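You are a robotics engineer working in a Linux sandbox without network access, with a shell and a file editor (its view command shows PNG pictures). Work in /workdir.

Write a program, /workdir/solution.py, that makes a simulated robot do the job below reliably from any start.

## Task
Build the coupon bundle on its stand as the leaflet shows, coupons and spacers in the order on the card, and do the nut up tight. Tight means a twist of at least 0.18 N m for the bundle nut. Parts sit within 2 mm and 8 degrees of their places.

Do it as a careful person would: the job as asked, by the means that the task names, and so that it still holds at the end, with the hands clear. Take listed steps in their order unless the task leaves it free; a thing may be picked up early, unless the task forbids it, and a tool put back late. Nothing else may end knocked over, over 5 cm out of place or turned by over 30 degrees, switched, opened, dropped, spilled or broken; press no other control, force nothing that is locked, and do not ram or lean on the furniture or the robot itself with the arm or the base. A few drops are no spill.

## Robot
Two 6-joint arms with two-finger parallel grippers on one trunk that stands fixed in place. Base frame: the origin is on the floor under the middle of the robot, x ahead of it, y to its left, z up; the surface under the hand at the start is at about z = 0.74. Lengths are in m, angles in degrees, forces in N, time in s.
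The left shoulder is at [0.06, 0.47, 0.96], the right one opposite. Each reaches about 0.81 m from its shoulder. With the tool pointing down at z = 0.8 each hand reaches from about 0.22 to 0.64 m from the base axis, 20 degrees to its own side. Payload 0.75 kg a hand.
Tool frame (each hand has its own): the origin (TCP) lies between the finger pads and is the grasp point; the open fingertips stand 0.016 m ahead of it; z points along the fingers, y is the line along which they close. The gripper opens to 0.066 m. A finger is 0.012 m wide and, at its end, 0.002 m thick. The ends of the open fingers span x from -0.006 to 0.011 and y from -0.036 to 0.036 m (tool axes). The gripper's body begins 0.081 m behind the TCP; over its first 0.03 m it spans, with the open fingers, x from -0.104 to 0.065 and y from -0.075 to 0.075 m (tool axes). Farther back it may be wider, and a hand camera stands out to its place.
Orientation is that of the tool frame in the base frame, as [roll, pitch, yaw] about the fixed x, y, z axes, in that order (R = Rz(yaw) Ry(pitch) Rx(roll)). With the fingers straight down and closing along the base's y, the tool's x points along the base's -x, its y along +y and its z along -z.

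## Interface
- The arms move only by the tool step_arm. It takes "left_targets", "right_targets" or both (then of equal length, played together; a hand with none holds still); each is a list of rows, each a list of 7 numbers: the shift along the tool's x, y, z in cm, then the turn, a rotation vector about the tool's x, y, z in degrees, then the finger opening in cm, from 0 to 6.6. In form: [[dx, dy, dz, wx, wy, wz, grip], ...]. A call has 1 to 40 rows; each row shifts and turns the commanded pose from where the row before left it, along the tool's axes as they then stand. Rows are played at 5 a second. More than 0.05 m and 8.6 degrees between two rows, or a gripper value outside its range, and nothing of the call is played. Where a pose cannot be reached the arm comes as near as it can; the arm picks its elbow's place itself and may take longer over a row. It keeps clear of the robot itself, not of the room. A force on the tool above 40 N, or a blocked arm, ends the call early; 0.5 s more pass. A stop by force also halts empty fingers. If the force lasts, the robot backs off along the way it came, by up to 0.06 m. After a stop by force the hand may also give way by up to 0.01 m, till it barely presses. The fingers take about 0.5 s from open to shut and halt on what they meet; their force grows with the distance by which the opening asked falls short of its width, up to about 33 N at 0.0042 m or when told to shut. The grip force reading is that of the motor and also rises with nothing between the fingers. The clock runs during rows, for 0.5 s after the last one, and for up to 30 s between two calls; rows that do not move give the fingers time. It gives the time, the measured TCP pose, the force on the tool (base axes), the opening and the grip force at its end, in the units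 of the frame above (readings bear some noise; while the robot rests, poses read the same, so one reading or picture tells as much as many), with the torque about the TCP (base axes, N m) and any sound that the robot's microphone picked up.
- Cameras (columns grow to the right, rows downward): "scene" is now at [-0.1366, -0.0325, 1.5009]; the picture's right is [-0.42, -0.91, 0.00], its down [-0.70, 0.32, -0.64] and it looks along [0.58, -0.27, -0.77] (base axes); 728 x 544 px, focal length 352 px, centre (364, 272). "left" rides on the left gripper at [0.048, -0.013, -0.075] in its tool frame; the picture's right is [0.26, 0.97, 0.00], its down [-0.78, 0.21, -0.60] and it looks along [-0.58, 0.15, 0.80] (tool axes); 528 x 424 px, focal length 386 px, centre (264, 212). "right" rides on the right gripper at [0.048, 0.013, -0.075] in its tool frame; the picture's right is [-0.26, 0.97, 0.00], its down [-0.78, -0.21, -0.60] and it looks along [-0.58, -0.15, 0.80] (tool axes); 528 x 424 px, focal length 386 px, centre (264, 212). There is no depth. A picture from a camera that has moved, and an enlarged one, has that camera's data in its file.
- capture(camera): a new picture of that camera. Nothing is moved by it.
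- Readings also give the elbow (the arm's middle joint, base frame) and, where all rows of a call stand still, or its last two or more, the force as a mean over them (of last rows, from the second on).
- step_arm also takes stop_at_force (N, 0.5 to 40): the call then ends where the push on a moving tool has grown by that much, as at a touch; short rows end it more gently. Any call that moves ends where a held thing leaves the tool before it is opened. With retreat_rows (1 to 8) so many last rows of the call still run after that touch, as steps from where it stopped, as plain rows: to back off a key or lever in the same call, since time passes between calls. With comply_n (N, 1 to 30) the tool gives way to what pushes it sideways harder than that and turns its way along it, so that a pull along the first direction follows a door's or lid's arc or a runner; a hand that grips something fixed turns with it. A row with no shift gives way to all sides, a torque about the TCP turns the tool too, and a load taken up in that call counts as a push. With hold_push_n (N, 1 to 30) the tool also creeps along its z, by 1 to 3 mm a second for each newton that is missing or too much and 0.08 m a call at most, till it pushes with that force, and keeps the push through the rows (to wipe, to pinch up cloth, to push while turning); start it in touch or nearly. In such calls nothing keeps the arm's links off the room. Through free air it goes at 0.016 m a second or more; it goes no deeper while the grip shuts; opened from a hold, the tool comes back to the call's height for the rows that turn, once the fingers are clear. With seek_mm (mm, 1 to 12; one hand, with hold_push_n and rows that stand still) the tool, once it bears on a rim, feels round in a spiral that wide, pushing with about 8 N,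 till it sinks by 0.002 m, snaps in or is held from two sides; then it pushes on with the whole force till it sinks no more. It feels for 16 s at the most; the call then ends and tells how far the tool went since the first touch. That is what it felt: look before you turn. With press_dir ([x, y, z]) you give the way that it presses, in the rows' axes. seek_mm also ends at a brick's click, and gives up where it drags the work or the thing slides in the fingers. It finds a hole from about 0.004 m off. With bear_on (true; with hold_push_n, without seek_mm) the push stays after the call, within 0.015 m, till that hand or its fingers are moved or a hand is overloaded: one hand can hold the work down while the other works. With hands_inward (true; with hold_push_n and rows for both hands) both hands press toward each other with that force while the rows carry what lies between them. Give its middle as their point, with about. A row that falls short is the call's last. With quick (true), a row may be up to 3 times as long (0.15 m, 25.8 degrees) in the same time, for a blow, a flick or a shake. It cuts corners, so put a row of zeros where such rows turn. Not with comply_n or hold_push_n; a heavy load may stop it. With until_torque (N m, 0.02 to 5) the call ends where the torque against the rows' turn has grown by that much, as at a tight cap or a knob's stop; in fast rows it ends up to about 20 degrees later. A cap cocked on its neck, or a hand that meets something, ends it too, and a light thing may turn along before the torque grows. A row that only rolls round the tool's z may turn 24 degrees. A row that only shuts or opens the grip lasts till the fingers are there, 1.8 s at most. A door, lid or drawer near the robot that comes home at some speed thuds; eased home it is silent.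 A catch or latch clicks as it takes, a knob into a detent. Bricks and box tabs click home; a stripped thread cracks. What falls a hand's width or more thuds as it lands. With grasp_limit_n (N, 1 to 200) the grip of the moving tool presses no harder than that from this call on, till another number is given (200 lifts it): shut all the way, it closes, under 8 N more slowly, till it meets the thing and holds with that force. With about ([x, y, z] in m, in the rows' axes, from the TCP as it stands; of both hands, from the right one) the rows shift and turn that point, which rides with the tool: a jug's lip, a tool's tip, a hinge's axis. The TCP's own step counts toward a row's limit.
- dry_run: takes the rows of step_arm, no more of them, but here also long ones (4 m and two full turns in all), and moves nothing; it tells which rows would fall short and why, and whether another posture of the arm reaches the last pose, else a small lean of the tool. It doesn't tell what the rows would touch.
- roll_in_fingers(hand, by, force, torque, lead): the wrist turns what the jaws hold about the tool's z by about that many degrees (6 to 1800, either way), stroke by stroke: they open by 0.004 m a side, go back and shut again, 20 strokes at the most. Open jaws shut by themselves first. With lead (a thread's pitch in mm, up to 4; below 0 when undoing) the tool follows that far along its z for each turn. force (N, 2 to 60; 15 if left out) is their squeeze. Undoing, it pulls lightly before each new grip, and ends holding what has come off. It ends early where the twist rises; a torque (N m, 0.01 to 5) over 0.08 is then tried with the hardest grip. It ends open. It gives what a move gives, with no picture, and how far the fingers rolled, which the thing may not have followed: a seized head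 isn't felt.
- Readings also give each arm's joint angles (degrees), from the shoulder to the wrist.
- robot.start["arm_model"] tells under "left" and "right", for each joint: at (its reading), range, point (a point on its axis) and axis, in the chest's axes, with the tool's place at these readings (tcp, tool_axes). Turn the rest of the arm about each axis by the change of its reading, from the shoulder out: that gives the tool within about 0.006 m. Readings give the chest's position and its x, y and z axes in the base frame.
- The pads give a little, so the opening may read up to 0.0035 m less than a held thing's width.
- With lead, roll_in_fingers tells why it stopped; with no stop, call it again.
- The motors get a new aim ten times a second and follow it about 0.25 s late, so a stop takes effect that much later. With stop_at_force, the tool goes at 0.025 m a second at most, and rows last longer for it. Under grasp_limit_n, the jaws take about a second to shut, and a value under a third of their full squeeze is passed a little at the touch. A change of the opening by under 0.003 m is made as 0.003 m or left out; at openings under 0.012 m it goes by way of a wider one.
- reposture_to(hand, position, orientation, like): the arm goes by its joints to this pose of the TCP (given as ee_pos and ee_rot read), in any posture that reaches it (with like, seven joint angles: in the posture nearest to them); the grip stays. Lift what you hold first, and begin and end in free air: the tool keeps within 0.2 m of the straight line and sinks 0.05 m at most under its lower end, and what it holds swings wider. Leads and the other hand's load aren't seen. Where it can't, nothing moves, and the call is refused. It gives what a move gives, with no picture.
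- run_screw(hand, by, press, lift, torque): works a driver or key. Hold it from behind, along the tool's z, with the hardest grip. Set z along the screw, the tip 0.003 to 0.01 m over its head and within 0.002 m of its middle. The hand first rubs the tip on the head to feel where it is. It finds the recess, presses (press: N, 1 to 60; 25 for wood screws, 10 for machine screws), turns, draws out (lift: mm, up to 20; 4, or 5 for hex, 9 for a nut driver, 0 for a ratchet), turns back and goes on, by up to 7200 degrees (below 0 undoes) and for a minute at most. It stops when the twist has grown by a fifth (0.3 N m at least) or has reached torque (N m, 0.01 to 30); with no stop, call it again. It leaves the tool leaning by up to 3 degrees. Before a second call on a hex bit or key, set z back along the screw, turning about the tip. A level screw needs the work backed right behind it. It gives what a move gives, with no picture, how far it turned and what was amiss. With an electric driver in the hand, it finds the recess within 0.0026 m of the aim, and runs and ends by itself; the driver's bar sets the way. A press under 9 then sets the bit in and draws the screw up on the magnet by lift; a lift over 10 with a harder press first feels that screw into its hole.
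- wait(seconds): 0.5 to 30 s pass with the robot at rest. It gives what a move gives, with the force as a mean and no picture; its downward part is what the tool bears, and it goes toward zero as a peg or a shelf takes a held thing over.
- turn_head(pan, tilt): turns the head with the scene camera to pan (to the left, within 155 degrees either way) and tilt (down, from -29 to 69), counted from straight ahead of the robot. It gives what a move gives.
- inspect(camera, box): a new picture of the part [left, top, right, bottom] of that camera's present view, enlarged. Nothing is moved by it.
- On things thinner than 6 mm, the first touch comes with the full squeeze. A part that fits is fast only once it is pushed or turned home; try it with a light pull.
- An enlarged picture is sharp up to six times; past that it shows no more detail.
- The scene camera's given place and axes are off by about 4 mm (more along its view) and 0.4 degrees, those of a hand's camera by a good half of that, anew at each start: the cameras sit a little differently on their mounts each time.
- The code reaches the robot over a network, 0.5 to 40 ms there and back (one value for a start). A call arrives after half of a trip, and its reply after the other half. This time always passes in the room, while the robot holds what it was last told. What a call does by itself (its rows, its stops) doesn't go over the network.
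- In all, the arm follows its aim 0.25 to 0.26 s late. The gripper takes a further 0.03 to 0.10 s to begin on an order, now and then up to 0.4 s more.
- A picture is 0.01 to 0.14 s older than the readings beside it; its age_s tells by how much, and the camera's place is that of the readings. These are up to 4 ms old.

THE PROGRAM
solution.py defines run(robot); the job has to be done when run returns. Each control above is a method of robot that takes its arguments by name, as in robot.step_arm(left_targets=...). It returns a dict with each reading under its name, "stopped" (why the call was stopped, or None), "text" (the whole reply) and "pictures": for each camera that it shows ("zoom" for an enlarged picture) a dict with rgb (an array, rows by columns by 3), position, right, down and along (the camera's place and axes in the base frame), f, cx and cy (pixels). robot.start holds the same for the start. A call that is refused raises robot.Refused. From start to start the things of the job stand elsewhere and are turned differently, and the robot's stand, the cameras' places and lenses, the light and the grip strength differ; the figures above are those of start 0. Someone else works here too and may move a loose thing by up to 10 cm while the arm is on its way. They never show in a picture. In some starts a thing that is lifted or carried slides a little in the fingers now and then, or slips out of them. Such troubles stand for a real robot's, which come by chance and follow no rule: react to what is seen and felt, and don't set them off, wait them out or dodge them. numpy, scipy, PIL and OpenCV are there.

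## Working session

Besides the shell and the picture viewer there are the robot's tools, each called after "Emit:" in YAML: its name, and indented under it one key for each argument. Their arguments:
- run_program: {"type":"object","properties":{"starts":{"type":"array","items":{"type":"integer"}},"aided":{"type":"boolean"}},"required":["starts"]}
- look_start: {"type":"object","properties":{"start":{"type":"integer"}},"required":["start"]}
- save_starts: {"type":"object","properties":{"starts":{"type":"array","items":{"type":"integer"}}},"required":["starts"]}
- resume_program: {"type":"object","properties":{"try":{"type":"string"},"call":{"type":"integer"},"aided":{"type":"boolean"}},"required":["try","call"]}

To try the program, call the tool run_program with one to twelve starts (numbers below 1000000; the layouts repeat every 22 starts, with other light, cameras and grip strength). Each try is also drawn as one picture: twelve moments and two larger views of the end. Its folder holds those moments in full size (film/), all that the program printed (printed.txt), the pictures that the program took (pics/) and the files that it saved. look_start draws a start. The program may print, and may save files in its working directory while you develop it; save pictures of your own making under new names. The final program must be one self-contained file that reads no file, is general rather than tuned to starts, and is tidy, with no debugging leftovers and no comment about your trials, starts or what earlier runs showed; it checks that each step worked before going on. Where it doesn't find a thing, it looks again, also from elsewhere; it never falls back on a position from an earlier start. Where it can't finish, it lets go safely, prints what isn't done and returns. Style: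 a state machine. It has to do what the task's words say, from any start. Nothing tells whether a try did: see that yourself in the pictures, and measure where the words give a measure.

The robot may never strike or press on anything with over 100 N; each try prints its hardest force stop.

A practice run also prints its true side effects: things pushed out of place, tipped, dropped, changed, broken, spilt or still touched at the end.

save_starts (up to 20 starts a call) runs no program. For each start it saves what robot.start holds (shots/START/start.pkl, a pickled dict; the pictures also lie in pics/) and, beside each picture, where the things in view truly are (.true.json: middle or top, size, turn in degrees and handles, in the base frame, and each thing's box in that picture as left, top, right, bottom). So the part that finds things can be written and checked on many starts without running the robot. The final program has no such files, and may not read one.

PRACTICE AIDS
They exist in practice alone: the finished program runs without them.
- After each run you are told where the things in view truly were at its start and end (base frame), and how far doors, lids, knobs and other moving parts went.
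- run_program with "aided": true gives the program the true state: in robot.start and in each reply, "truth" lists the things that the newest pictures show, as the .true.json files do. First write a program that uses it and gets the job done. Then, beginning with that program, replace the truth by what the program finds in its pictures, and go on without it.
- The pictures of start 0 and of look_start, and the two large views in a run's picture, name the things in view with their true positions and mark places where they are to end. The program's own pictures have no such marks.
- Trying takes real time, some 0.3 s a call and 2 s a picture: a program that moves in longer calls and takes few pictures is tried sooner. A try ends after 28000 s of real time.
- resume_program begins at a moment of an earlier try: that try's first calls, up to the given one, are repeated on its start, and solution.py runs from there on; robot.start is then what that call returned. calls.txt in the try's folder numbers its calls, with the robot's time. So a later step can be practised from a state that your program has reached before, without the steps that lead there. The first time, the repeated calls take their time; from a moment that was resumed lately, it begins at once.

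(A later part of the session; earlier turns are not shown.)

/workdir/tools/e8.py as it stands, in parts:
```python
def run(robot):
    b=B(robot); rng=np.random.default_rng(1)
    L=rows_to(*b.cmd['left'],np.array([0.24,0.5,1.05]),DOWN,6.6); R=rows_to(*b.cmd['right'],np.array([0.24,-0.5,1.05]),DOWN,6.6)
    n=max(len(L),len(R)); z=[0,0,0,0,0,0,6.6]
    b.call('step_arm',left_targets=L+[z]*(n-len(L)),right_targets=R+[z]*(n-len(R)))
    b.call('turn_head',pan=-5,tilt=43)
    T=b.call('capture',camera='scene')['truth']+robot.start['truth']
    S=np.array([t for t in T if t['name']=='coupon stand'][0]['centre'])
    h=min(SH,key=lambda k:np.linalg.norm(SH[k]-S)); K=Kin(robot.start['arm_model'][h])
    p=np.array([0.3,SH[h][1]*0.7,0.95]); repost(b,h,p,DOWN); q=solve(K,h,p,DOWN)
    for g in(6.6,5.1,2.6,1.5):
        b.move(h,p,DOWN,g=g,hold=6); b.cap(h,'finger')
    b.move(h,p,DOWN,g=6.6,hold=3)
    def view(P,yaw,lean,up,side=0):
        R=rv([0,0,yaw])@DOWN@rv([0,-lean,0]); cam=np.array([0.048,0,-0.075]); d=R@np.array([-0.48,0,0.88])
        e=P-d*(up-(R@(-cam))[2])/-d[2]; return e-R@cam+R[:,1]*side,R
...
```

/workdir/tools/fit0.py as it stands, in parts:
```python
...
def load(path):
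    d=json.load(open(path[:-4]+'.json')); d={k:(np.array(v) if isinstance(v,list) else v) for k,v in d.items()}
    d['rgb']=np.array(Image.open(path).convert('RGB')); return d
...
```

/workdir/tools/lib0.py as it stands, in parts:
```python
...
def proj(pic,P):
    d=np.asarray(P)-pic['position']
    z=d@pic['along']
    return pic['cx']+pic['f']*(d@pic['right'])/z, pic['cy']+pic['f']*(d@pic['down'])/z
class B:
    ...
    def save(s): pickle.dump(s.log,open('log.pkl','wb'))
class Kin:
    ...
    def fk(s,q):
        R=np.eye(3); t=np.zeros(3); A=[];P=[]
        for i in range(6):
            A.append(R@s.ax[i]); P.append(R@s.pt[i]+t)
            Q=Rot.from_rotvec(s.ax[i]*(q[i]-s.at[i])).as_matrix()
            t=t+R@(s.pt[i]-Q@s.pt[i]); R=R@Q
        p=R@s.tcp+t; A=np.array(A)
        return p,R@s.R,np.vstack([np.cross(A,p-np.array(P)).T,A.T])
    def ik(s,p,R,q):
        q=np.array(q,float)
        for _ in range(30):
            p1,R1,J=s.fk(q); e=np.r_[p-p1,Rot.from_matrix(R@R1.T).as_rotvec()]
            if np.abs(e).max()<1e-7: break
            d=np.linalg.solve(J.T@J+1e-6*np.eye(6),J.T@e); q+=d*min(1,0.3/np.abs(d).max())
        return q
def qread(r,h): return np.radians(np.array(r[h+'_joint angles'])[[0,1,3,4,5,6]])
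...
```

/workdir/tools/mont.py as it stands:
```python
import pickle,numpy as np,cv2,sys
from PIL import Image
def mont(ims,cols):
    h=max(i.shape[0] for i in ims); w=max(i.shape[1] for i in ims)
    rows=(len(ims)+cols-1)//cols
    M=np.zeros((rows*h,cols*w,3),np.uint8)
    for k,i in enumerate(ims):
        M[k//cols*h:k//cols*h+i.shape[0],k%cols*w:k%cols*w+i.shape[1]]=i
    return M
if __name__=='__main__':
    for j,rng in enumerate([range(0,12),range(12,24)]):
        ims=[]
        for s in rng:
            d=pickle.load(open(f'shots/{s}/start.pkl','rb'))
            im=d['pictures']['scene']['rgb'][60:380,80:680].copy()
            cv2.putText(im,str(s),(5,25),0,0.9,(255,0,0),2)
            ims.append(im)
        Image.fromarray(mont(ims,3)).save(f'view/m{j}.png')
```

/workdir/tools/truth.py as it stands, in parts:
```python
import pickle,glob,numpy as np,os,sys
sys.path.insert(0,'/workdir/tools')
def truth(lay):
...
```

View /workdir/view/a.png

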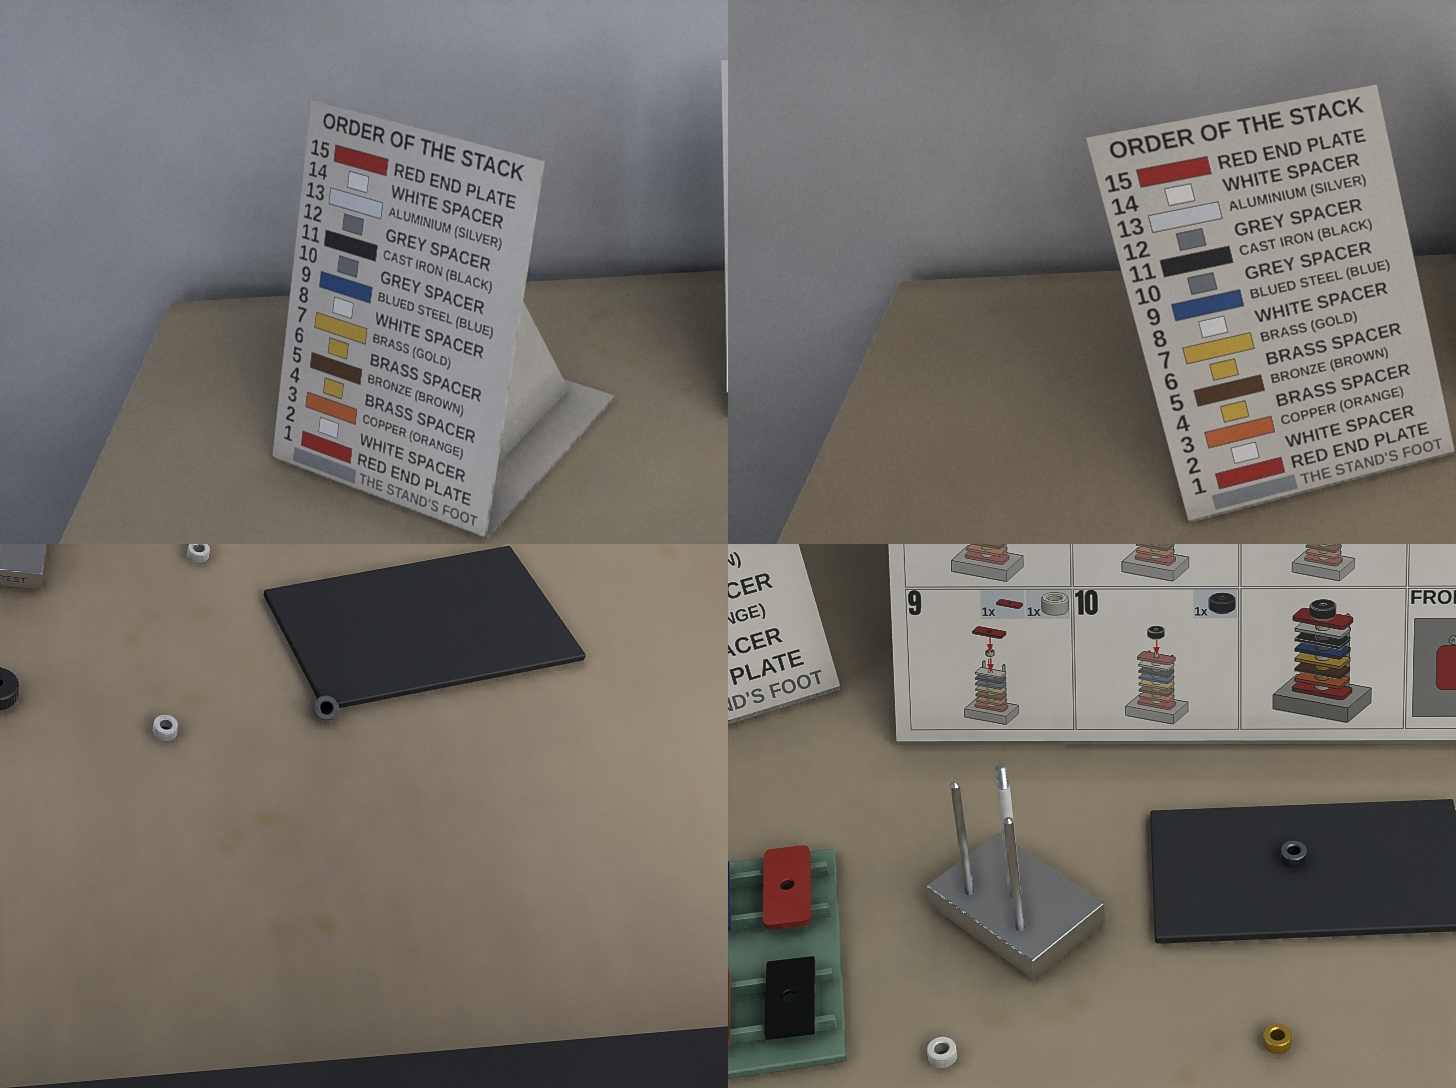

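```bash
cd /workdir; cat > src/a_base.py <<'EOF'
"""Builds the coupon bundle on its stand in the order on the card and tightens the nut."""

import itertools

import cv2
import numpy as np
from numpy.linalg import inv, norm
from scipy.spatial import ConvexHull
from scipy.spatial.transform import Rotation

MM = 0.001
TABLE = 0.74
UP = np.array([0.0, 0.0, 1.0])


# ---------------------------------------------------------------- poses (4 x 4 matrices)

def pose(rotation=np.eye(3), place=(0, 0, 0)):
    result = np.eye(4)
    result[:3, :3], result[:3, 3] = rotation, place
    return result


def shift(*place):
    return pose(place=np.ravel(place))


def turn(axis, degrees):
    return pose(Rotation.from_euler(axis, degrees, degrees=True).as_matrix())


def upright(x, y, z, yaw=0.0):
    return shift(x, y, z) @ turn('z', yaw)


def apply(frame, points):
    return np.asarray(points) @ frame[:3, :3].T + frame[:3, 3]


def yaw_of(frame):
    return np.degrees(np.arctan2(frame[1, 0], frame[0, 0]))


def tilt_of(frame):
    return np.degrees(np.arccos(np.clip(frame[2, 2], -1, 1)))


def wrap(degrees, period=360):
    return (degrees + period / 2) % period - period / 2


def difference(goal, start):
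    """The shift and the rotation vector that lead from one pose to the other, in outer axes."""
    rotation = Rotation.from_matrix(goal[:3, :3] @ start[:3, :3].T)
    return np.r_[goal[:3, 3] - start[:3, 3], rotation.as_rotvec()]


def moved(start, step):
    """The reverse of difference."""
    return pose(Rotation.from_rotvec(step[3:]).as_matrix() @ start[:3, :3], start[:3, 3] + step[:3])


def apart(first, second):
    """The level distance between two poses."""
    return norm(first[:2, 3] - second[:2, 3])

EOF
cat > src/b_shapes.py <<'EOF'

# ---------------------------------------------------------------- shapes (given in mm)

def circle(radius, z, x=0.0, y=0.0, count=40):
    angles = np.arange(count) * 2 * np.pi / count
    return np.c_[x + radius * np.cos(angles), y + radius * np.sin(angles), np.full(count, z)] * MM


def rectangle(length, width, z, rounding=0.0):
    angles = np.linspace(0, np.pi / 2, 6 if rounding else 1)
    quarter = np.c_[np.cos(angles), np.sin(angles)] * rounding + [length / 2 - rounding, width / 2 - rounding]
    half = np.vstack([quarter, quarter[::-1] * [-1, 1]])
    return np.c_[np.vstack([half, -half]), np.full(2 * len(half), z)] * MM


def along(corners, spacing, closed=True):
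    """Evenly spaced points on a line through the corners, and the line's direction at each."""
    corners = np.vstack([corners, corners[:1]]) if closed else corners
    sides = np.diff(corners, axis=0)
    lengths = norm(sides, axis=1)
    ends = np.cumsum(lengths)
    count = max(int(ends[-1] / spacing), 12)
    at = (np.arange(count) + 0.5) * ends[-1] / count
    side = np.searchsorted(ends, at)
    directions = sides[side] / lengths[side, None]
    return corners[side + 1] - directions * (ends[side] - at)[:, None], directions


class Solid:
    """The convex body round some loops of corners, perhaps with a bore along its z axis."""

    def __init__(self, *loops, bore=0.0):
        self.corners = np.vstack(loops)
        self.faces = np.unique(ConvexHull(self.corners).equations.round(7), axis=0)
        self.bore = bore * MM

    def hides(self, points, eye, margin):
        rays = eye - points
        rate = rays @ self.faces[:, :3].T + 1e-12
        crossing = (margin - points @ self.faces[:, :3].T - self.faces[:, 3]) / rate
        enter = np.where(rate < 0, crossing, 0).max(1).clip(0, None)
        leave = np.where(rate > 0, crossing, 1).min(1).clip(None, 1)
        widest = np.maximum(*(norm((points + at[:, None] * rays)[:, :2], axis=1) for at in (enter, leave)))
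        return (enter < leave) & (widest > self.bore - margin)

    def distance(self, points):
        return (points @ self.faces[:, :3].T + self.faces[:, 3]).max(1)

    def silhouette(self, eye):
        rays = self.corners - eye
        flat = rays @ np.linalg.svd(rays.mean(0)[None])[2].T
        return self.corners[cv2.convexHull((1000 * flat[:, 1:] / flat[:, :1]).astype(np.float32), returnPoints=False)[:, 0]]


class Shape:
    """Solids, with the upper rims and hole rims that show as edges inside their silhouettes."""

    def __init__(self, solids, spacing, rims=(), holes=()):
        self.solids, self.spacing = solids, spacing * MM
        self.rims = [along(loop, self.spacing) for loop in rims]
        self.holes = [along(loop, self.spacing) for loop in holes]
        self.corners = np.vstack([solid.corners for solid in solids])
        self.height = self.corners[:, 2].max()
        self.radius = norm(self.corners[:, :2], axis=1).max()

    def hides(self, points, eye, margin):
        return np.any([solid.hides(points, eye, margin) for solid in self.solids], axis=0)

    def distance(self, points):
        return np.min([solid.distance(points) for solid in self.solids], axis=0)

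    def edges(self, eye):
        """Points on the edges that the eye sees, and the edges' directions."""
        lines = [along(solid.silhouette(eye), self.spacing) for solid in self.solids] + self.holes
        for points, directions in self.rims:
            near = (np.cross(directions, UP) * (eye - points)).sum(1) > 0.2 * norm(eye - points, axis=1)
            lines.append((points[near], directions[near]))
        points, directions = (np.vstack(column) for column in zip(*lines))
        seen = ~self.hides(points, eye, -0.1 * MM)
        return points[seen], directions[seen]

EOF
cat > src/c_vision.py <<'EOF'

# ---------------------------------------------------------------- fitting shapes to pictures

class View:
    """A picture, with its camera's pose and the (shape, pose) pairs known to stand in the way."""

    def __init__(self, picture, camera=None, blockers=()):
        if camera is None:
            camera = camera_pose(picture)
        self.camera, self.eye, self.blockers = camera, camera[:3, 3], list(blockers)
        self.focal, self.centre = picture['f'], np.array([picture['cx'], picture['cy']]) - 0.5
        self.rgb = np.asarray(picture['rgb'])
        self.size = np.array(self.rgb.shape[1::-1])
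        self.image = cv2.GaussianBlur(np.log(self.rgb.astype(np.float32) + 12), (0, 0), 0.7)
        self.edge_maps = None

    def local(self, points):
        return (np.asarray(points) - self.eye) @ self.camera[:3, :3]

    def pixels(self, points):
        local = self.local(points)
        return self.centre + self.focal * local[..., :2] / np.maximum(local[..., 2:], MM)

    def at_height(self, pixels, z):
        flat = (np.asarray(pixels) - self.centre) / self.focal
        rays = flat @ self.camera[:3, :2].T + self.camera[:3, 2]
        return self.eye + rays * (z - self.eye[2]) / rays[..., 2:]

    def scale(self, point):
        """Pixels per metre at a point."""
        return self.focal / max(self.local(point)[2], MM)

    def inside(self, pixels, border=3):
        return ((pixels > border) & (pixels < self.size - 1 - border)).all(-1)

    def free(self, points):
        free = np.ones(len(points), bool)
        for shape, frame in self.blockers:
            back = inv(frame)
            free &= ~shape.hides(apply(back, points), apply(back, self.eye), 0.5 * MM)
        return free

    def sample(self, pixels):
        grid = pixels.reshape(len(pixels), -1, 2).astype(np.float32)
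        values = cv2.remap(self.image, grid, None, cv2.INTER_LINEAR, borderMode=cv2.BORDER_REPLICATE)
        return values.reshape(*pixels.shape[:-1], 3)

    def edges(self, shape, frame):
        """The shape's visible edge points in space and in the picture, with their normals there."""
        points, directions = shape.edges(apply(inv(frame), self.eye))
        points = apply(frame, points)
        pixels = self.pixels(points)
        tangents = self.pixels(points + 0.1 * MM * directions @ frame[:3, :3].T) - pixels
        normals = tangents[:, ::-1] * [-1, 1] / (norm(tangents, axis=1)[:, None] + 1e-9)
        seen = self.inside(pixels) & self.free(points)
        return points[seen], pixels[seen], normals[seen]

    def match(self, pixels, normals, reach):
        """How far along its normal the likeliest edge lies from each pixel, and how clear it is."""
        steps = np.arange(-reach - 1, reach + 1.01, 0.5)
        tangents = normals[:, ::-1] * [-1, 1]
        across = pixels[:, None] + steps[:, None] * normals[:, None]
        profile = np.mean([self.sample(across + k * tangents[:, None]) for k in (-2, -1, 0, 1, 2)], axis=0)
        slope, steps = norm(profile[:, 2:] - profile[:, :-2], axis=2), steps[2:-2]
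        before, here, after = slope[:, :-2], slope[:, 1:-1], slope[:, 2:]
        merit = ((here >= after) & (here > before)) * here / (here + 0.06) * np.exp(-0.5 * (steps / reach) ** 2)
        rows, best = np.arange(len(pixels)), merit.argmax(1)
        before, here, after = before[rows, best], here[rows, best], after[rows, best]
        offsets = steps[best] + 0.25 * (before - after) / np.minimum(before - 2 * here + after, -1e-6)
        return offsets.clip(-reach - 1, reach + 1), (merit.max(1) > 0) * here ** 2 / (here ** 2 + 0.04 ** 2)

    def edge_map(self, sector):
        """How clearly an edge of one of 12 directions passes near each pixel, at half size."""
        if self.edge_maps is None:
            dx, dy = (cv2.Sobel(self.image, -1, k, 1 - k, scale=1 / 8) for k in (1, 0))
            slopes = [norm(dx * np.cos(a) + dy * np.sin(a), axis=2) for a in np.arange(12) * np.pi / 12]
            self.edge_maps = []
            for k in range(12):
                clear = np.maximum(slopes[k] - 2 * slopes[k - 6], 0) / (slopes[k] + 0.025)
                spread = cv2.dilate(clear.astype(np.float32), np.ones((3, 3)))
                self.edge_maps.append(cv2.GaussianBlur(spread, (0, 0), 0.8)[::2, ::2])
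        return self.edge_maps[sector]


def camera_pose(picture):
    axes = np.array([picture['right'], picture['down'], picture['along']]).T
    return pose(Rotation.from_matrix(axes).as_matrix(), picture['position'])


class Fit:
    """A shape's pose, the share of its edges that the pictures bear out, and the pose's covariance."""

    def __init__(self, frame, score=0.0, count=0, covariance=None):
        self.pose, self.score, self.count, self.covariance = frame, score, count, covariance


def refine(views, shape, start, spread, reaches=(5, 3, 2, 1.5, 1.5), prior=None):
    """Fits a pose to the edges near it. spread is its doubt beforehand: x, y, z in mm, turns in degrees."""
    stiffness = np.diag(1 / (np.array(spread) * np.repeat([MM, np.pi / 180], 3)) ** 2)
    prior, frame = start if prior is None else prior, start
    for reach in reaches:
        slopes, offsets, clearness = [], [], []
        for view in views:
            points, pixels, normals = view.edges(shape, frame)
            if len(points) < 8:
                continue
            offset, clear = view.match(pixels, normals, reach)
            local = view.local(points)
            slope = np.c_[normals, -(normals * local[:, :2]).sum(1) / local[:, 2]] * view.focal / local[:, 2:]
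            slope = slope @ view.camera[:3, :3].T
            slopes.append(np.c_[slope, np.cross(points - frame[:3, 3], slope)])
            offsets.append(offset)
            clearness.append(clear)
        if not slopes:
            return Fit(frame)
        slopes, offsets, clearness = np.vstack(slopes), np.concatenate(offsets), np.concatenate(clearness)
        step = np.zeros(6)
        for width in (reach, reach / 2, reach / 3, reach / 3):
            weights = clearness / (1 + ((offsets - slopes @ step) / width) ** 2) ** 2 / max(1.0, reach / 2) ** 2
            covariance = inv(slopes.T @ (slopes * weights[:, None]) + stiffness)
            step = covariance @ (slopes.T @ (weights * offsets) + stiffness @ difference(prior, frame))
        frame = moved(frame, step)
    score = np.mean(clearness * np.exp(-0.5 * ((offsets - slopes @ step) / 0.6) ** 2))
    return Fit(frame, score, len(offsets), covariance)


def search(view, shape, guesses, radius, most):
    """Slides each guessed pose over the picture by up to radius and gives the best places found."""
    found = []
    for guess in guesses:
        blockers, view.blockers = view.blockers, []
        _, pixels, normals = view.edges(shape, guess)
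        view.blockers = blockers
        if len(pixels) < 8:
            continue
        reach = int(radius * view.scale(guess[:3, 3]) / 2) + 1
        sectors = np.round(np.arctan2(normals[:, 1], normals[:, 0]) * 12 / np.pi).astype(int) % 12
        total = np.zeros((2 * reach + 1, 2 * reach + 1), np.float32)
        for (u, v), sector in zip(np.round(pixels / 2).astype(int), sectors):
            left, top = max(reach - u, 0), max(reach - v, 0)
            patch = view.edge_map(sector)[v - reach + top:v + reach + 1, u - reach + left:u + reach + 1]
            total[top:top + len(patch), left:left + patch.shape[1]] += patch
        rows, columns = np.nonzero(total == cv2.dilate(total, np.ones((7, 7))))
        for k in np.argsort(-total[rows, columns])[:most]:
            place = view.at_height(view.pixels(guess[:3, 3]) + 2 * (np.array([columns[k], rows[k]]) - reach), guess[2, 3])
            found.append((total[rows[k], columns[k]] / len(pixels), pose(guess[:3, :3], place)))
    return [frame for _, frame in sorted(found, key=lambda entry: -entry[0])[:most]]

EOF
cat > tools/dev.py <<'EOF'
import sys,glob,pickle,json,time,os
sys.path.insert(0,'/workdir/tools')
for f in sorted(glob.glob('/workdir/src/[a-y]_*.py')): exec(compile(open(f).read(),f,'exec'))
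from mont import mont
from PIL import Image
np.set_printoptions(suppress=True,linewidth=200,precision=3)
def loadpic(path):
    d=json.load(open(path[:-4]+'.json')); d['rgb']=np.array(Image.open(path).convert('RGB')); return d
def runpics(run):
    log=[l for l in pickle.load(open(f'/workdir/runs/{run}/log.pkl','rb')) if l['pics']]
    fs=[f for f in sorted(glob.glob(f'/workdir/runs/{run}/pics/*.png')) if not os.path.basename(f).startswith('000')]
    assert len(fs)==len(log),(len(fs),len(log))
    for f,l in zip(fs,log): l['file']=f
    return log
def readpose(st,h): return pose(Rotation.from_euler('xyz',st[h+'_ee_rot'],degrees=True).as_matrix(),st[h+'_ee_pos'])
def overlay(view,items,scale=1,text='',crop=None,gamma=0.8):
    im=(255*(view.rgb/255.)**gamma).astype(np.uint8)
    im=cv2.resize(im,None,fx=scale,fy=scale,interpolation=cv2.INTER_CUBIC if scale>=1 else cv2.INTER_AREA).copy()
    for shape,fr in items:
        P,U,N=view.edges(shape,fr)
        if len(U)==0: continue
        o,c=view.match(U,N,1.5)
        for u,k in zip(U,c*(abs(o)<0.8)):
            cv2.circle(im,tuple(np.round(((u+0.5)*scale-0.5)*16).astype(int)),12,(0,255,0) if k>0.5 else (255,0,0),-1,cv2.LINE_AA,4)
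    if crop is not None:
        u,v,r=[int(c*scale) for c in crop]; im=cv2.copyMakeBorder(im,r,r,r,r,cv2.BORDER_CONSTANT)[max(v,0):max(v,0)+2*r,max(u,0):max(u,0)+2*r].copy()
    for i,t in enumerate(text.split('\n')): cv2.putText(im,t,(3,12+13*i),0,0.42,(255,255,0))
    return im
def show(ims,cols,name='a'): Image.fromarray(mont(ims,cols)).save(f'/workdir/view/{name}.png')
EOF
cat > tools/t_stand.py <<'EOF'
exec(open('/workdir/tools/dev.py').read())
def rod(x): return Solid(circle(2.5,16,x,15.9),circle(2.5,100.2,x,15.9),circle(0.7,102.1,x,15.9))
STAND=Shape([Solid(rectangle(84,56.3,0),rectangle(84,56.3,16)),Solid(circle(3.48,16),circle(3.48,100.2)),Solid(circle(3,99),circle(3,114.4),circle(2,116)),rod(20.25),rod(-20.25)],2.0,rims=[rectangle(84,56.3,16)],holes=[circle(2,116)])
def finger(s,w): 
    c=np.array([(4.6,0,16),(4.6,1.5,16),(-4.6,0,16),(-4.6,1.5,16),(30,4,-45),(30,26,-45),(-20,4,-45),(-20,26,-45)],float)*MM; c[:,1]=s*(c[:,1]+w/2); return Solid(c)
out={}
for s in(5,11,24,29):
    T,model=pickle.load(open(f'/workdir/runs/013_start{s}/truth.pkl','rb')); t=[t for t in T if t['name']=='coupon stand'][0]
    S=upright(*t['centre'][:2],TABLE,t['yaw']); ims=[]; out[s]=[]
    for l in runpics(f'013_start{s}'):
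        if l['tag']!='stand': continue
        h=l['kw']['camera']; tool=readpose(l['state'],h); t0=time.time()
        v=View(loadpic(l['file']),None,[(Shape([finger(1,.064),finger(-1,.064)],1),tool)])
        G=[S@shift(0,0,dz)@turn('z',a) for dz in(-.008,0,.008) for a in(-6,-2,2,6)]
        F=[refine([v],STAND,g,[10,10,10,3,3,5],(10,7,5,3,2,1.5,1.5)) for g in search(v,STAND,G,0.03,4)]
        f=max(F,key=lambda f:f.score)
        d=difference(f.pose,S); print(s,round(f.score,2),f.count,[round(x.score,2) for x in F],d[:3]*1000,np.degrees(d[3:]),(np.sqrt(np.diag(f.covariance))*np.repeat([1000,57.3],3)).round(2),round(time.time()-t0,1)) if s==5 else 0
        ims.append(overlay(v,[(STAND,f.pose)],0.7,f'{f.score:.2f}')); out[s].append(dict(h=h,state=l['state'],cam=v.camera,fit=f.pose,cov=f.covariance,score=f.score,S=S,model=model[h],cmd=l['cmd'][h]))
    print(s,[round(o['score'],2) for o in out[s]])
    if s==5: show(ims,5)
pickle.dump(out,open('/workdir/view/standviews.pkl','wb'))
EOF
python3 tools/t_stand.py
```

```text
5 0.63 474 [np.float64(0.62), np.float64(0.62), np.float64(0.62), np.float64(0.63)] [-2.005 -2.678 -9.537] [ 0.43   1.041 -1.257] [0.16 0.15 0.42 0.13 0.11 0.15] 0.3
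5 0.69 494 [np.float64(0.68), np.float64(0.69), np.float64(0.69), np.float64(0.69)] [-4.415 -3.572 -9.806] [ 0.089  1.022 -1.702] [0.14 0.19 0.57 0.15 0.12 0.18] 0.2
5 0.66 491 [np.float64(0.66), np.float64(0.66), np.float64(0.64), np.float64(0.66)] [-0.792 -1.323 -6.783] [ 0.168  0.014 -1.718] [0.2  0.19 0.36 0.13 0.14 0.15] 0.3
5 0.67 521 [np.float64(0.67), np.float64(0.67), np.float64(0.67), np.float64(0.67)] [-4.27  -5.528 -7.523] [ 0.258 -0.096 -1.958] [0.38 0.53 0.5  0.25 0.18 0.25] 0.2
5 0.73 456 [np.float64(0.71), np.float64(0.73), np.float64(0.71), np.float64(0.71)] [ 4.014  2.711 -6.881] [ 1.196  0.229 -1.498] [0.26 0.09 0.34 0.07 0.18 0.14] 0.2
5 0.67 443 [np.float64(0.65), np.float64(0.64), np.float64(0.67), np.float64(0.65)] [ 2.803  2.741 -7.551] [ 0.499  0.674 -2.249] [0.24 0.19 0.56 0.12 0.15 0.2 ] 0.2
5 0.75 486 [np.float64(0.75), np.float64(0.75), np.float64(0.75), np.float64(0.75)] [ 2.257  6.604 -5.926] [ 0.615  0.876 -1.832] [0.09 0.13 0.31 0.12 0.07 0.13] 0.2
5 0.71 452 [np.float64(0.7), np.float64(0.71), np.float64(0.7), np.float64(0.71)] [ 2.132  5.328 -6.316] [ 1.616  0.281 -2.053] [0.11 0.13 0.66 0.14 0.09 0.17] 0.2
5 0.68 470 [np.float64(0.68), np.float64(0.68), np.float64(0.68), np.float64(0.68)] [ 6.516  7.275 -6.646] [ 1.201  0.932 -1.387] [0.26 0.16 0.33 0.13 0.17 0.18] 0.2
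5 0.7 474 [np.float64(0.7), np.float64(0.7), np.float64(0.7), np.float64(0.7)] [-0.568 -0.181 -6.189] [ 0.496  0.753 -1.597] [0.23 0.1  0.49 0.09 0.17 0.15] 0.2
5 0.67 496 [np.float64(0.67), np.float64(0.67), np.float64(0.67), np.float64(0.67)] [-2.711 -2.079 -8.275] [ 0.315  1.058 -1.143] [0.12 0.14 0.37 0.11 0.1  0.14] 0.2
5 0.71 494 [np.float64(0.71), np.float64(0.71), np.float64(0.71), np.float64(0.71)] [-8.587 -0.668 -5.402] [-0.638  1.251 -1.822] [0.1  0.24 0.48 0.22 0.09 0.18] 0.2
5 0.72 453 [np.float64(0.69), np.float64(0.69), np.float64(0.7), np.float64(0.72)] [-6.712  5.985 -6.527] [ 0.859  1.58  -1.467] [0.09 0.11 0.35 0.09 0.07 0.18] 0.2
5 0.65 474 [np.float64(0.65), np.float64(0.65), np.float64(0.65), np.float64(0.64)] [-6.022  7.832 -2.559] [ 0.421  1.328 -1.752] [0.22 0.1  0.56 0.09 0.19 0.16] 0.2
5 0.69 486 [np.float64(0.69), np.float64(0.69), np.float64(0.69), np.float64(0.69)] [-8.977 -1.823  0.128] [-1.038  0.768 -1.6  ] [0.19 0.21 0.27 0.15 0.12 0.16] 0.2
5 0.74 497 [np.float64(0.74), np.float64(0.74), np.float64(0.74), np.float64(0.74)] [ -8.016 -12.979   1.439] [-2.469 -0.278 -1.689] [0.17 0.7  0.52 0.3  0.12 0.31] 0.2
5 0.74 458 [np.float64(0.74), np.float64(0.74), np.float64(0.74), np.float64(0.74)] [-4.599 -0.425 -5.512] [-0.05   1.415 -1.677] [0.11 0.1  0.46 0.07 0.11 0.12] 0.2
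5 0.68 476 [np.float64(0.68), np.float64(0.67), np.float64(0.67), np.float64(0.67)] [ -1.853  -4.82  -13.794] [-0.907 -0.103 -1.596] [0.18 0.19 0.56 0.14 0.14 0.17] 0.2
5 0.55 448 [np.float64(0.55), np.float64(0.55), np.float64(0.55), np.float64(0.55)] [  1.146  -3.501 -10.873] [0.071 0.709 2.099] [0.23 0.17 0.57 0.13 0.18 0.19] 0.2
5 0.63 433 [np.float64(0.63), np.float64(0.61), np.float64(0.63), np.float64(0.63)] [ -1.406  -4.674 -14.051] [-1.005 -0.154 -1.222] [0.22 0.25 0.64 0.13 0.16 0.2 ] 0.2
5 [np.float64(0.63), np.float64(0.69), np.float64(0.66), np.float64(0.67), np.float64(0.73), np.float64(0.67), np.float64(0.75), np.float64(0.71), np.float64(0.68), np.float64(0.7), np.float64(0.67), np.float64(0.71), np.float64(0.72), np.float64(0.65), np.float64(0.69), np.float64(0.74), np.float64(0.74), np.float64(0.68), np.float64(0.55), np.float64(0.63)]
11 [np.float64(0.71), np.float64(0.72), np.float64(0.73), np.float64(0.81), np.float64(0.74), np.float64(0.73), np.float64(0.44), np.float64(0.42), np.float64(0.78), np.float64(0.68), np.float64(0.71), np.float64(0.79), np.float64(0.84), np.float64(0.83), np.float64(0.78), np.float64(0.73), np.float64(0.69), np.float64(0.66), np.float64(0.68), np.float64(0.69)]
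24 [np.float64(0.6), np.float64(0.6), np.float64(0.63), np.float64(0.57), np.float64(0.68), np.float64(0.61), np.float64(0.71), np.float64(0.68), np.float64(0.72), np.float64(0.7), np.float64(0.59), np.float64(0.63), np.float64(0.7), np.float64(0.72), np.float64(0.68), np.float64(0.61), np.float64(0.71), np.float64(0.6), np.float64(0.68), np.float64(0.61)]
29 [np.float64(0.68), np.float64(0.71), np.float64(0.69), np.float64(0.69), np.float64(0.61), np.float64(0.71), np.float64(0.74), np.float64(0.67), np.float64(0.71), np.float64(0.64), np.float64(0.73), np.float64(0.66), np.float64(0.69), np.float64(0.62), np.float64(0.77), np.float64(0.69), np.float64(0.74), np.float64(0.68), np.float64(0.7), np.float64(0.68)]
```

View /workdir/view/a.png

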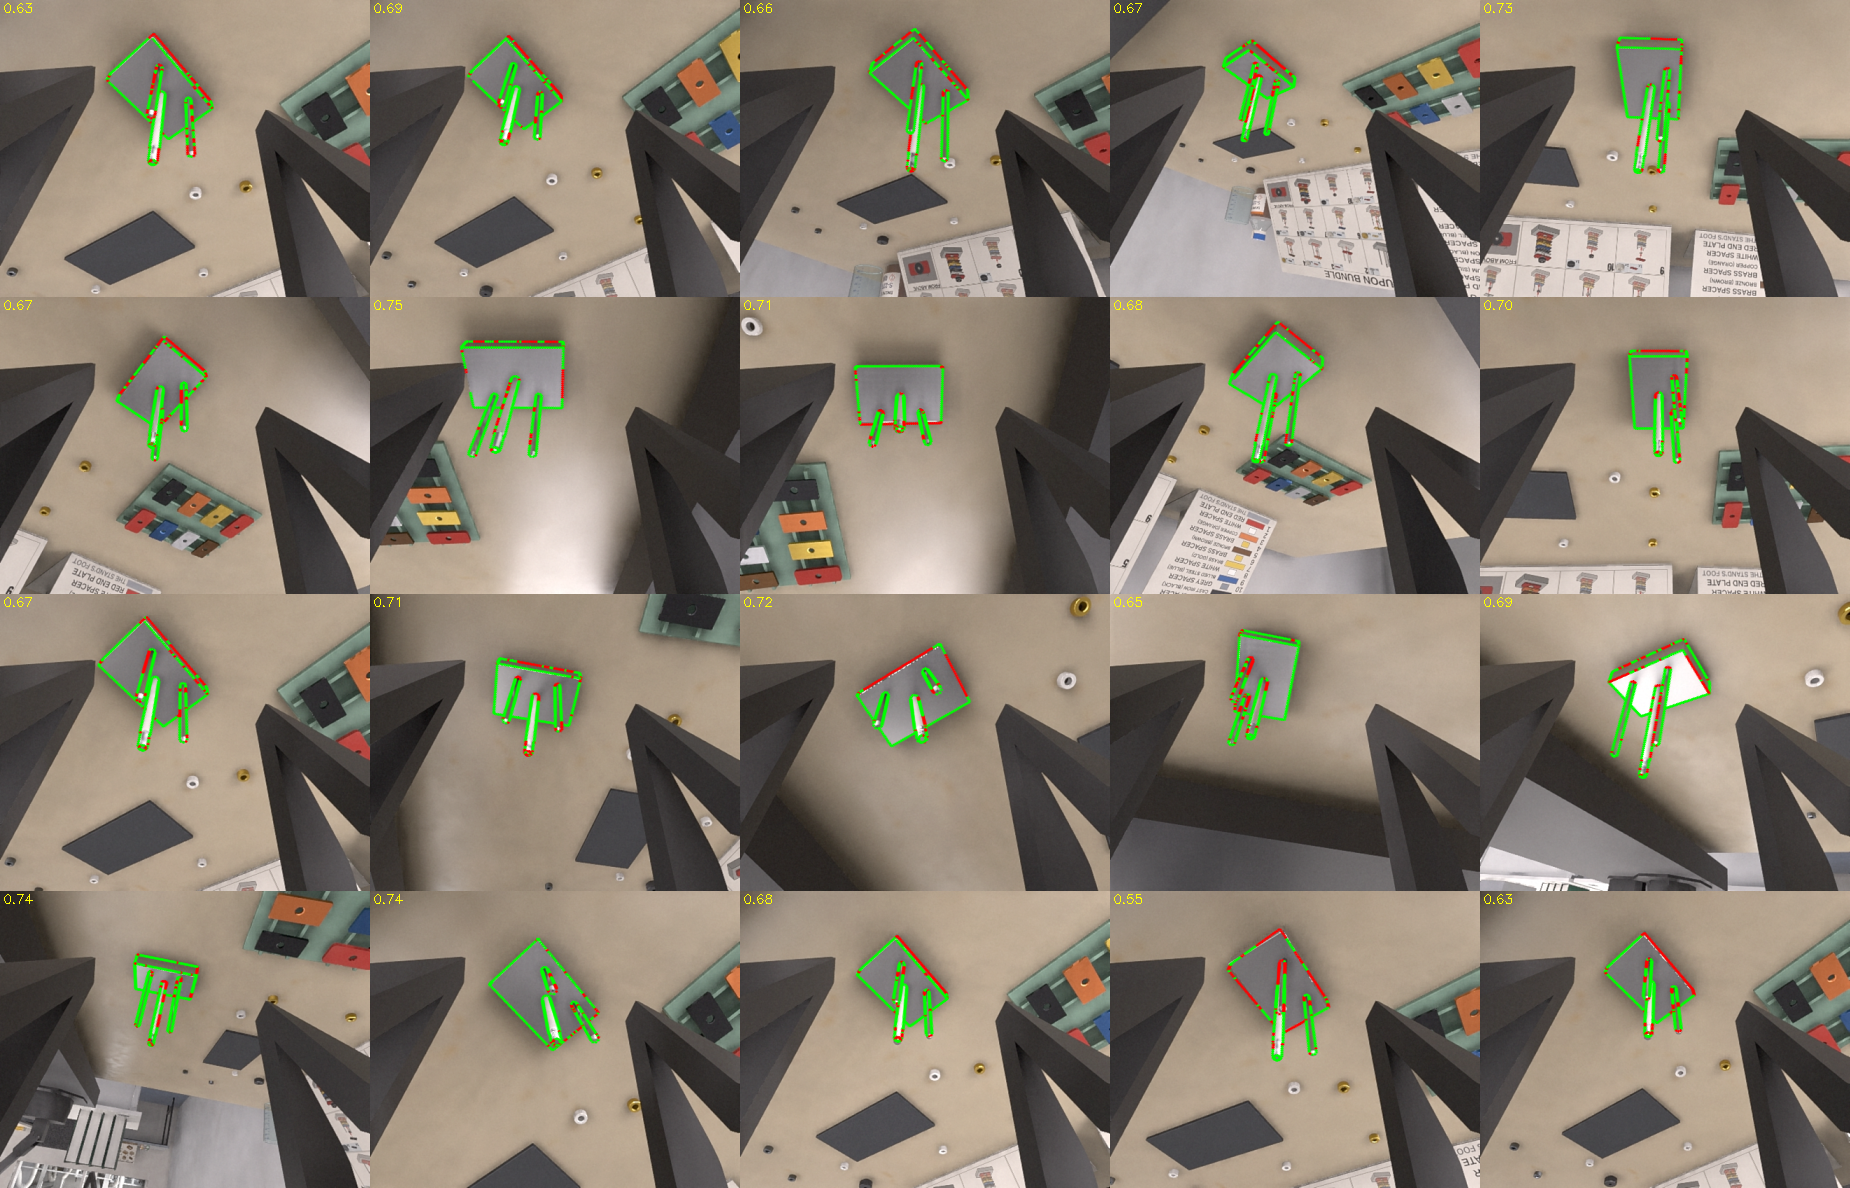

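```bash
cd /workdir; cat > tools/t_err.py <<'EOF'
exec(open('/workdir/tools/dev.py').read())
from lib0 import Kin,qread
from scipy.optimize import least_squares
out=pickle.load(open('/workdir/view/standviews.pkl','rb'))
for s,O in out.items():
    h=O[0]['h']; K=Kin(O[0]['model']); FK=lambda q:pose(*K.fk(q)[1::-1])
    prev=None
    for o in O:
        T=readpose(o['state'],h); o['q']=K.ik(T[:3,3],T[:3,:3],qread(o['state'],h)); o['qc']=K.ik(*o['cmd'],o['q']); o['rel']=inv(T)@o['fit']
        o['dq']=o['q']-prev if prev is not None else np.zeros(6); prev=o['q']
    G=[o for o in O if o['score']>0.56]
    def res(x):
        S=moved(G[0]['S'],np.array([x[6],x[7],x[15],0,0,x[8]])); M=moved(np.eye(4),x[9:15]); r=[]
        for o in G:
            d=difference(FK(o['q']+x[:6])@M@o['rel']@shift(0,0,.06),S@shift(0,0,.06)); r.append(d*np.repeat([1000,57.3*3],3))
        return np.r_[np.ravel(r),x[6:8]/0.0004,x[8]/0.006,x[9:12]/0.003,x[12:15]/0.005,x[15]/0.0002]
    f=least_squares(res,np.zeros(16)); x=f.x; r=f.fun[:6*len(G)].reshape(-1,6)
    print(s,h,'offs',np.degrees(x[:6]),'mount',x[9:12]*1000,np.degrees(x[12:15]),'rms',r.std(0)/[1,1,1,3,3,3])
    S=moved(G[0]['S'],np.array([x[6],x[7],0,0,0,x[8]])); M=moved(np.eye(4),x[9:15])
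    if s in(5,24):
      for o in G:
        T=S@inv(M@o['rel']); qt=K.ik(T[:3,3],T[:3,:3],o['q'])
        print(np.degrees(o['q']).round(0),np.degrees(qt-o['q']).round(1),np.degrees(o['qc']-o['q']).round(1),np.sign(np.round(o['dq'],2)).astype(int))
EOF
python3 tools/t_err.py
```

```text
5 left offs [ 0.56  -0.074  0.136 -0.716 -0.917  2.353] mount [ 2.777  1.593 -7.521] [-0.02   0.499  0.   ] rms [0.878 0.909 2.391 0.524 0.343 0.262]
[ 53.  14. 103.   0.  65.   0.] [ 0.4 -1.   1.3 -0.6 -1.7  1.8] [ 0.2 -0.3 -0.5 -0.  -0.8 -0.5] [0 0 0 0 0 0]
[ 51.   8. 103.  -0.  71.  -2.] [ 0.4 -0.8  0.8 -0.7 -1.1  2.2] [-0.4 -1.4  0.4  0.1 -0.5 -0.6] [-1 -1  0  0  1 -1]
[ 56.  -1. 124.  -1.  44.   3.] [ 0.6  0.5 -0.5 -0.7 -0.6  2.6] [ 0.2 -0.8  0.1 -0.2 -0.7  0.3] [ 1 -1  1 -1 -1  1]
[ 44. -44. 152.   7.  43. -12.] [ 1.8  0.3 -0.3 -2.1 -1.   4.8] [-0.  -0.7  0.2 -0.2 -0.1 -0.1] [-1 -1  1  1 -1 -1]
[ 69.   7. 114. -15.  53.  65.] [ 0.5  0.1  0.1 -0.8 -1.2  2.7] [ 0.2 -0.3 -1.  -0.4 -0.1  0.3] [ 1  1 -1 -1  1  1]
[63. 19. 86.  0. 76. 89.] [ 0.6  0.2 -0.2 -0.9 -0.7  3. ] [-0.1 -0.1 -1.4  0.   0.1  0.5] [-1  1 -1  1  1  1]
[ 59.  28.  81.   0.  73. 136.] [ 0.6  0.2 -0.1 -0.8 -0.8  2.5] [-0.2 -0.5 -1.  -0.  -0.1  0.1] [-1  1 -1  0 -1  1]
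[ 51.  20.  88.  13.  65. 123.] [-0.1 -0.8  1.6  0.4 -2.2  1.3] [-0.3 -1.5 -0.6  0.3  0.3 -0.6] [-1 -1  1  1 -1 -1]
[ 76.  24.  89. -20.  74. 110.] [ 0.9  0.4 -0.5 -1.  -0.3  2.7] [ 0.3 -0.2 -0.7 -0.4  0.1 -0.1] [ 1  1  1 -1  1 -1]
[62. 14. 95. -0. 72. 49.] [ 0.4 -0.1  0.6 -0.8 -1.6  2.2] [-0.2 -1.4 -0.2  0.1  0.1 -0.3] [-1 -1  1  1 -1 -1]
[ 52.  14. 102.   0.  65.  -1.] [ 0.4 -0.7  1.1 -0.7 -1.7  1.7] [-0.  -0.9  0.1 -0.1 -0.2 -0.3] [-1  0  1  0 -1 -1]
[ 46.  12.  99.  -0.  72. -47.] [ 0.8  0.3 -0.2 -0.9 -0.8  2.8] [-0.4 -1.4 -1.2  0.1  0.1 -0.6] [-1 -1 -1  0  1 -1]
[ 57.  23.  90. -15.  73. -71.] [ 0.3 -0.2  0.6 -0.4 -1.6  2.2] [ 0.4 -0.1 -1.2 -0.2  0.1 -0.2] [ 1  1 -1 -1  1 -1]
[  48.   33.   65.   -0.   84. -135.] [ 0.4 -0.1  0.8 -0.3 -1.5  2. ] [-0.2 -0.6 -1.1  0.   0.2 -0.3] [-1  1 -1  1  1 -1]
[  29.   25.   90.   20.   73. -111.] [ 0.5  0.1  0.3 -0.5 -1.2  1.9] [ 0.  -1.8 -0.   0.4 -0.2  0.7] [-1 -1  1  1 -1  1]
[   6.   -6.  125.   33.   65. -103.] [ 1.5 -0.6 -0.8 -2.2 -0.2  4.5] [-0.6 -1.1  0.5  0.6 -0.2  0.1] [-1 -1  1  1 -1  1]
[55. 29. 80.  0. 87.  1.] [ 0.5 -0.3  1.  -0.6 -1.9  2.3] [ 0.2 -0.3 -1.1 -0.   0.1  0.4] [ 1  1 -1 -1  1  1]
[ 54.   8. 104.   0.  70.   0.] [ 0.3  0.3 -1.9 -0.4  1.9  1.9] [ 0.2 -1.2 -0.4 -0.   0.   0.1] [-1 -1  1 -1 -1 -1]
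[ 55.   8. 103.  -0.  71.   1.] [ 0.3  0.5 -2.2 -0.4  2.1  1.5] [-0.  -1.5  0.7  0.1 -0.5  0.1] [-1 -1  0  0  1 -1]
11 right offs [ 0.434 -0.28   1.437  2.049 -3.948  3.326] mount [ 2.856 -1.524 -4.5  ] [-0.079  0.435  0.   ] rms [1.303 1.023 1.911 0.487 0.454 0.206]
24 right offs [-0.371  0.378 -0.619  0.734  1.25   0.624] mount [ 1.736  1.21  -6.609] [-0.072  0.884  0.   ] rms [1.247 1.102 3.247 0.548 0.795 0.312]
[ 36.   5. 114.   0.  62.   0.] [-0.3 -0.2 -0.2  0.7  1.4  1. ] [ 0.6 -0.2 -0.7 -0.1 -0.3 -0. ] [0 0 0 0 0 0]
[ 39.  -1. 114.  -0.  68.   3.] [-1.1  1.1 -3.1  1.5  4.4 -0.4] [ 0.4 -1.  -0.4  0.   0.1  0.5] [ 1 -1  0  0  1  1]
[ 33. -10. 134.   1.  43.  -4.] [-0.8  0.4  0.4  1.4 -0.5 -0.6] [ 0.3 -0.6  0.1  0.2 -0.9  0.1] [-1 -1  1  1 -1 -1]
[ 51. -59. 157.  -9.  53.  18.] [-1.2  0.7 -0.9  1.5  1.   0. ] [ 0.8  0.3 -0.3 -0.5 -0.3  0.9] [ 1 -1  1 -1  1  1]
[ 18.  -1. 124.  16.  51. -68.] [-0.4  0.7 -0.   1.5  0.1 -0.5] [-0.5 -0.2 -1.3  0.   0.3 -0.7] [-1  1 -1  1 -1 -1]
[ 26.  11.  99.   0.  71. -91.] [ 0.9 -0.  -0.7 -1.   1.5  2.3] [ 0.3 -0.2 -1.4 -0.1  0.3 -0.1] [ 1  1 -1 -1  1 -1]
[  30.   18.   96.    0.   67. -136.] [-0.8  0.6 -0.4  1.6  1.  -0.2] [ 0.2  0.  -1.4 -0.1  0.4 -0.5] [ 1  1 -1  0 -1 -1]
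[  39.   11.  101.  -13.   61. -122.] [-0.6  0.4  0.3  1.  -0.1  0. ] [ 0.1 -1.  -0.5 -0.2 -0.   0. ] [ 1 -1  1 -1 -1  1]
[  11.   17.  101.   20.   70. -115.] [-0.5  0.3  0.2  1.2  0.5  0.2] [-0.1 -0.3 -0.7  0.1  0.1  0.4] [-1  1  0  1  1  1]
[ 27.   6. 106.  -0.  70. -50.] [-0.5  0.4  0.2  1.  -0.1  0.2] [ 0.2 -1.4 -0.1 -0.  -0.1  0.3] [ 1 -1  1 -1 -1  1]
[ 38.   6. 113.   0.  62.   1.] [-0.5  0.  -0.4  0.9  1.3  0.6] [ 0.6 -0.5  0.3 -0.  -0.6  0.8] [ 1  0  1  0 -1  1]
[ 45.   3. 110.   0.  69.  48.] [-0.4  0.   0.4  0.4 -0.   0.3] [ 0.2 -1.1 -0.9 -0.   0.1  0. ] [ 1 -1 -1  0  1  1]
[ 32.  15. 103.  15.  68.  69.] [-0.4  0.8 -0.5  0.8  0.9  0.7] [-0.1 -0.1 -1.   0.4 -0.1  0.2] [-1  1 -1  1 -1  1]
[ 43.  23.  81.   0.  77. 136.] [-0.5  1.1 -1.9  0.8  2.4  0.3] [ 0.3 -0.6 -0.6 -0.1 -0.1  0.2] [ 1  1 -1 -1  1  1]
[ 63.  17. 102. -20.  70. 115.] [-0.8  0.4 -0.6  0.9  1.1  0.1] [ 0.5 -1.6  0.1 -0.3 -0.2 -0.1] [ 1 -1  1 -1 -1 -1]
[ 92. -12. 131. -32.  69. 109.] [-2.5 -0.8 -2.9  3.2  2.7 -3. ] [ 0.4 -0.4 -0.1 -0.5 -0.3  0.4] [ 1 -1  1 -1 -1 -1]
[35. 20. 94. -1. 81. -2.] [-0.5 -0.2  0.7  0.8 -0.4  0. ] [-0.2 -0.2 -1.   0.2  0.3 -0.1] [-1  1 -1  1  1 -1]
[ 36.  -1. 113.  -0.  69.  -1.] [-0.9  0.3 -2.   1.3  3.6  0.3] [ 0.2 -1.5  0.5  0.  -0.4  0.3] [ 1 -1  1  1 -1  1]
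[ 34.   6. 113.  -0.  62. -13.] [-0.8 -0.2  0.3  1.1  0.3 -0.1] [-0.6 -0.2 -0.5 -0.  -0.6 -0.8] [-1  1  0  0 -1 -1]
[ 35.  -1. 114.   0.  68.  -2.] [-0.6  1.4 -3.5  0.8  5.   0.6] [ 0.3 -1.   0.2 -0.1 -0.2  0.6] [ 1 -1  1  0  1  1]
29 left offs [-0.21   0.387 -0.605  0.004  1.067 -0.84 ] mount [ 0.471 -1.715 -2.496] [-0.025  0.399 -0.   ] rms [0.773 0.526 2.356 0.336 0.684 0.194]
```

```bash
cd /workdir; cat > tools/t_v.py <<'EOF'
exec(open('/workdir/tools/t_stand.py').read().split('out={}')[0])
out=pickle.load(open('/workdir/view/standviews.pkl','rb')); ims=[]
for s,ks in((5,(1,17,19)),(24,(1,16,19))):
    L=[l for l in runpics(f'013_start{s}') if l['tag']=='stand']
    for k in ks:
        v=View(loadpic(L[k]['file'])); o=out[s][k]; u=v.pixels(apply(o['fit'],[0,0,0.04]))
        ims.append(overlay(v,[(STAND,o['fit'])],3.6,f"{s} {k} {o['score']:.2f}",(*u,84)))
show(ims,3)
EOF
python3 tools/t_v.py
```

```text
(no output)
```

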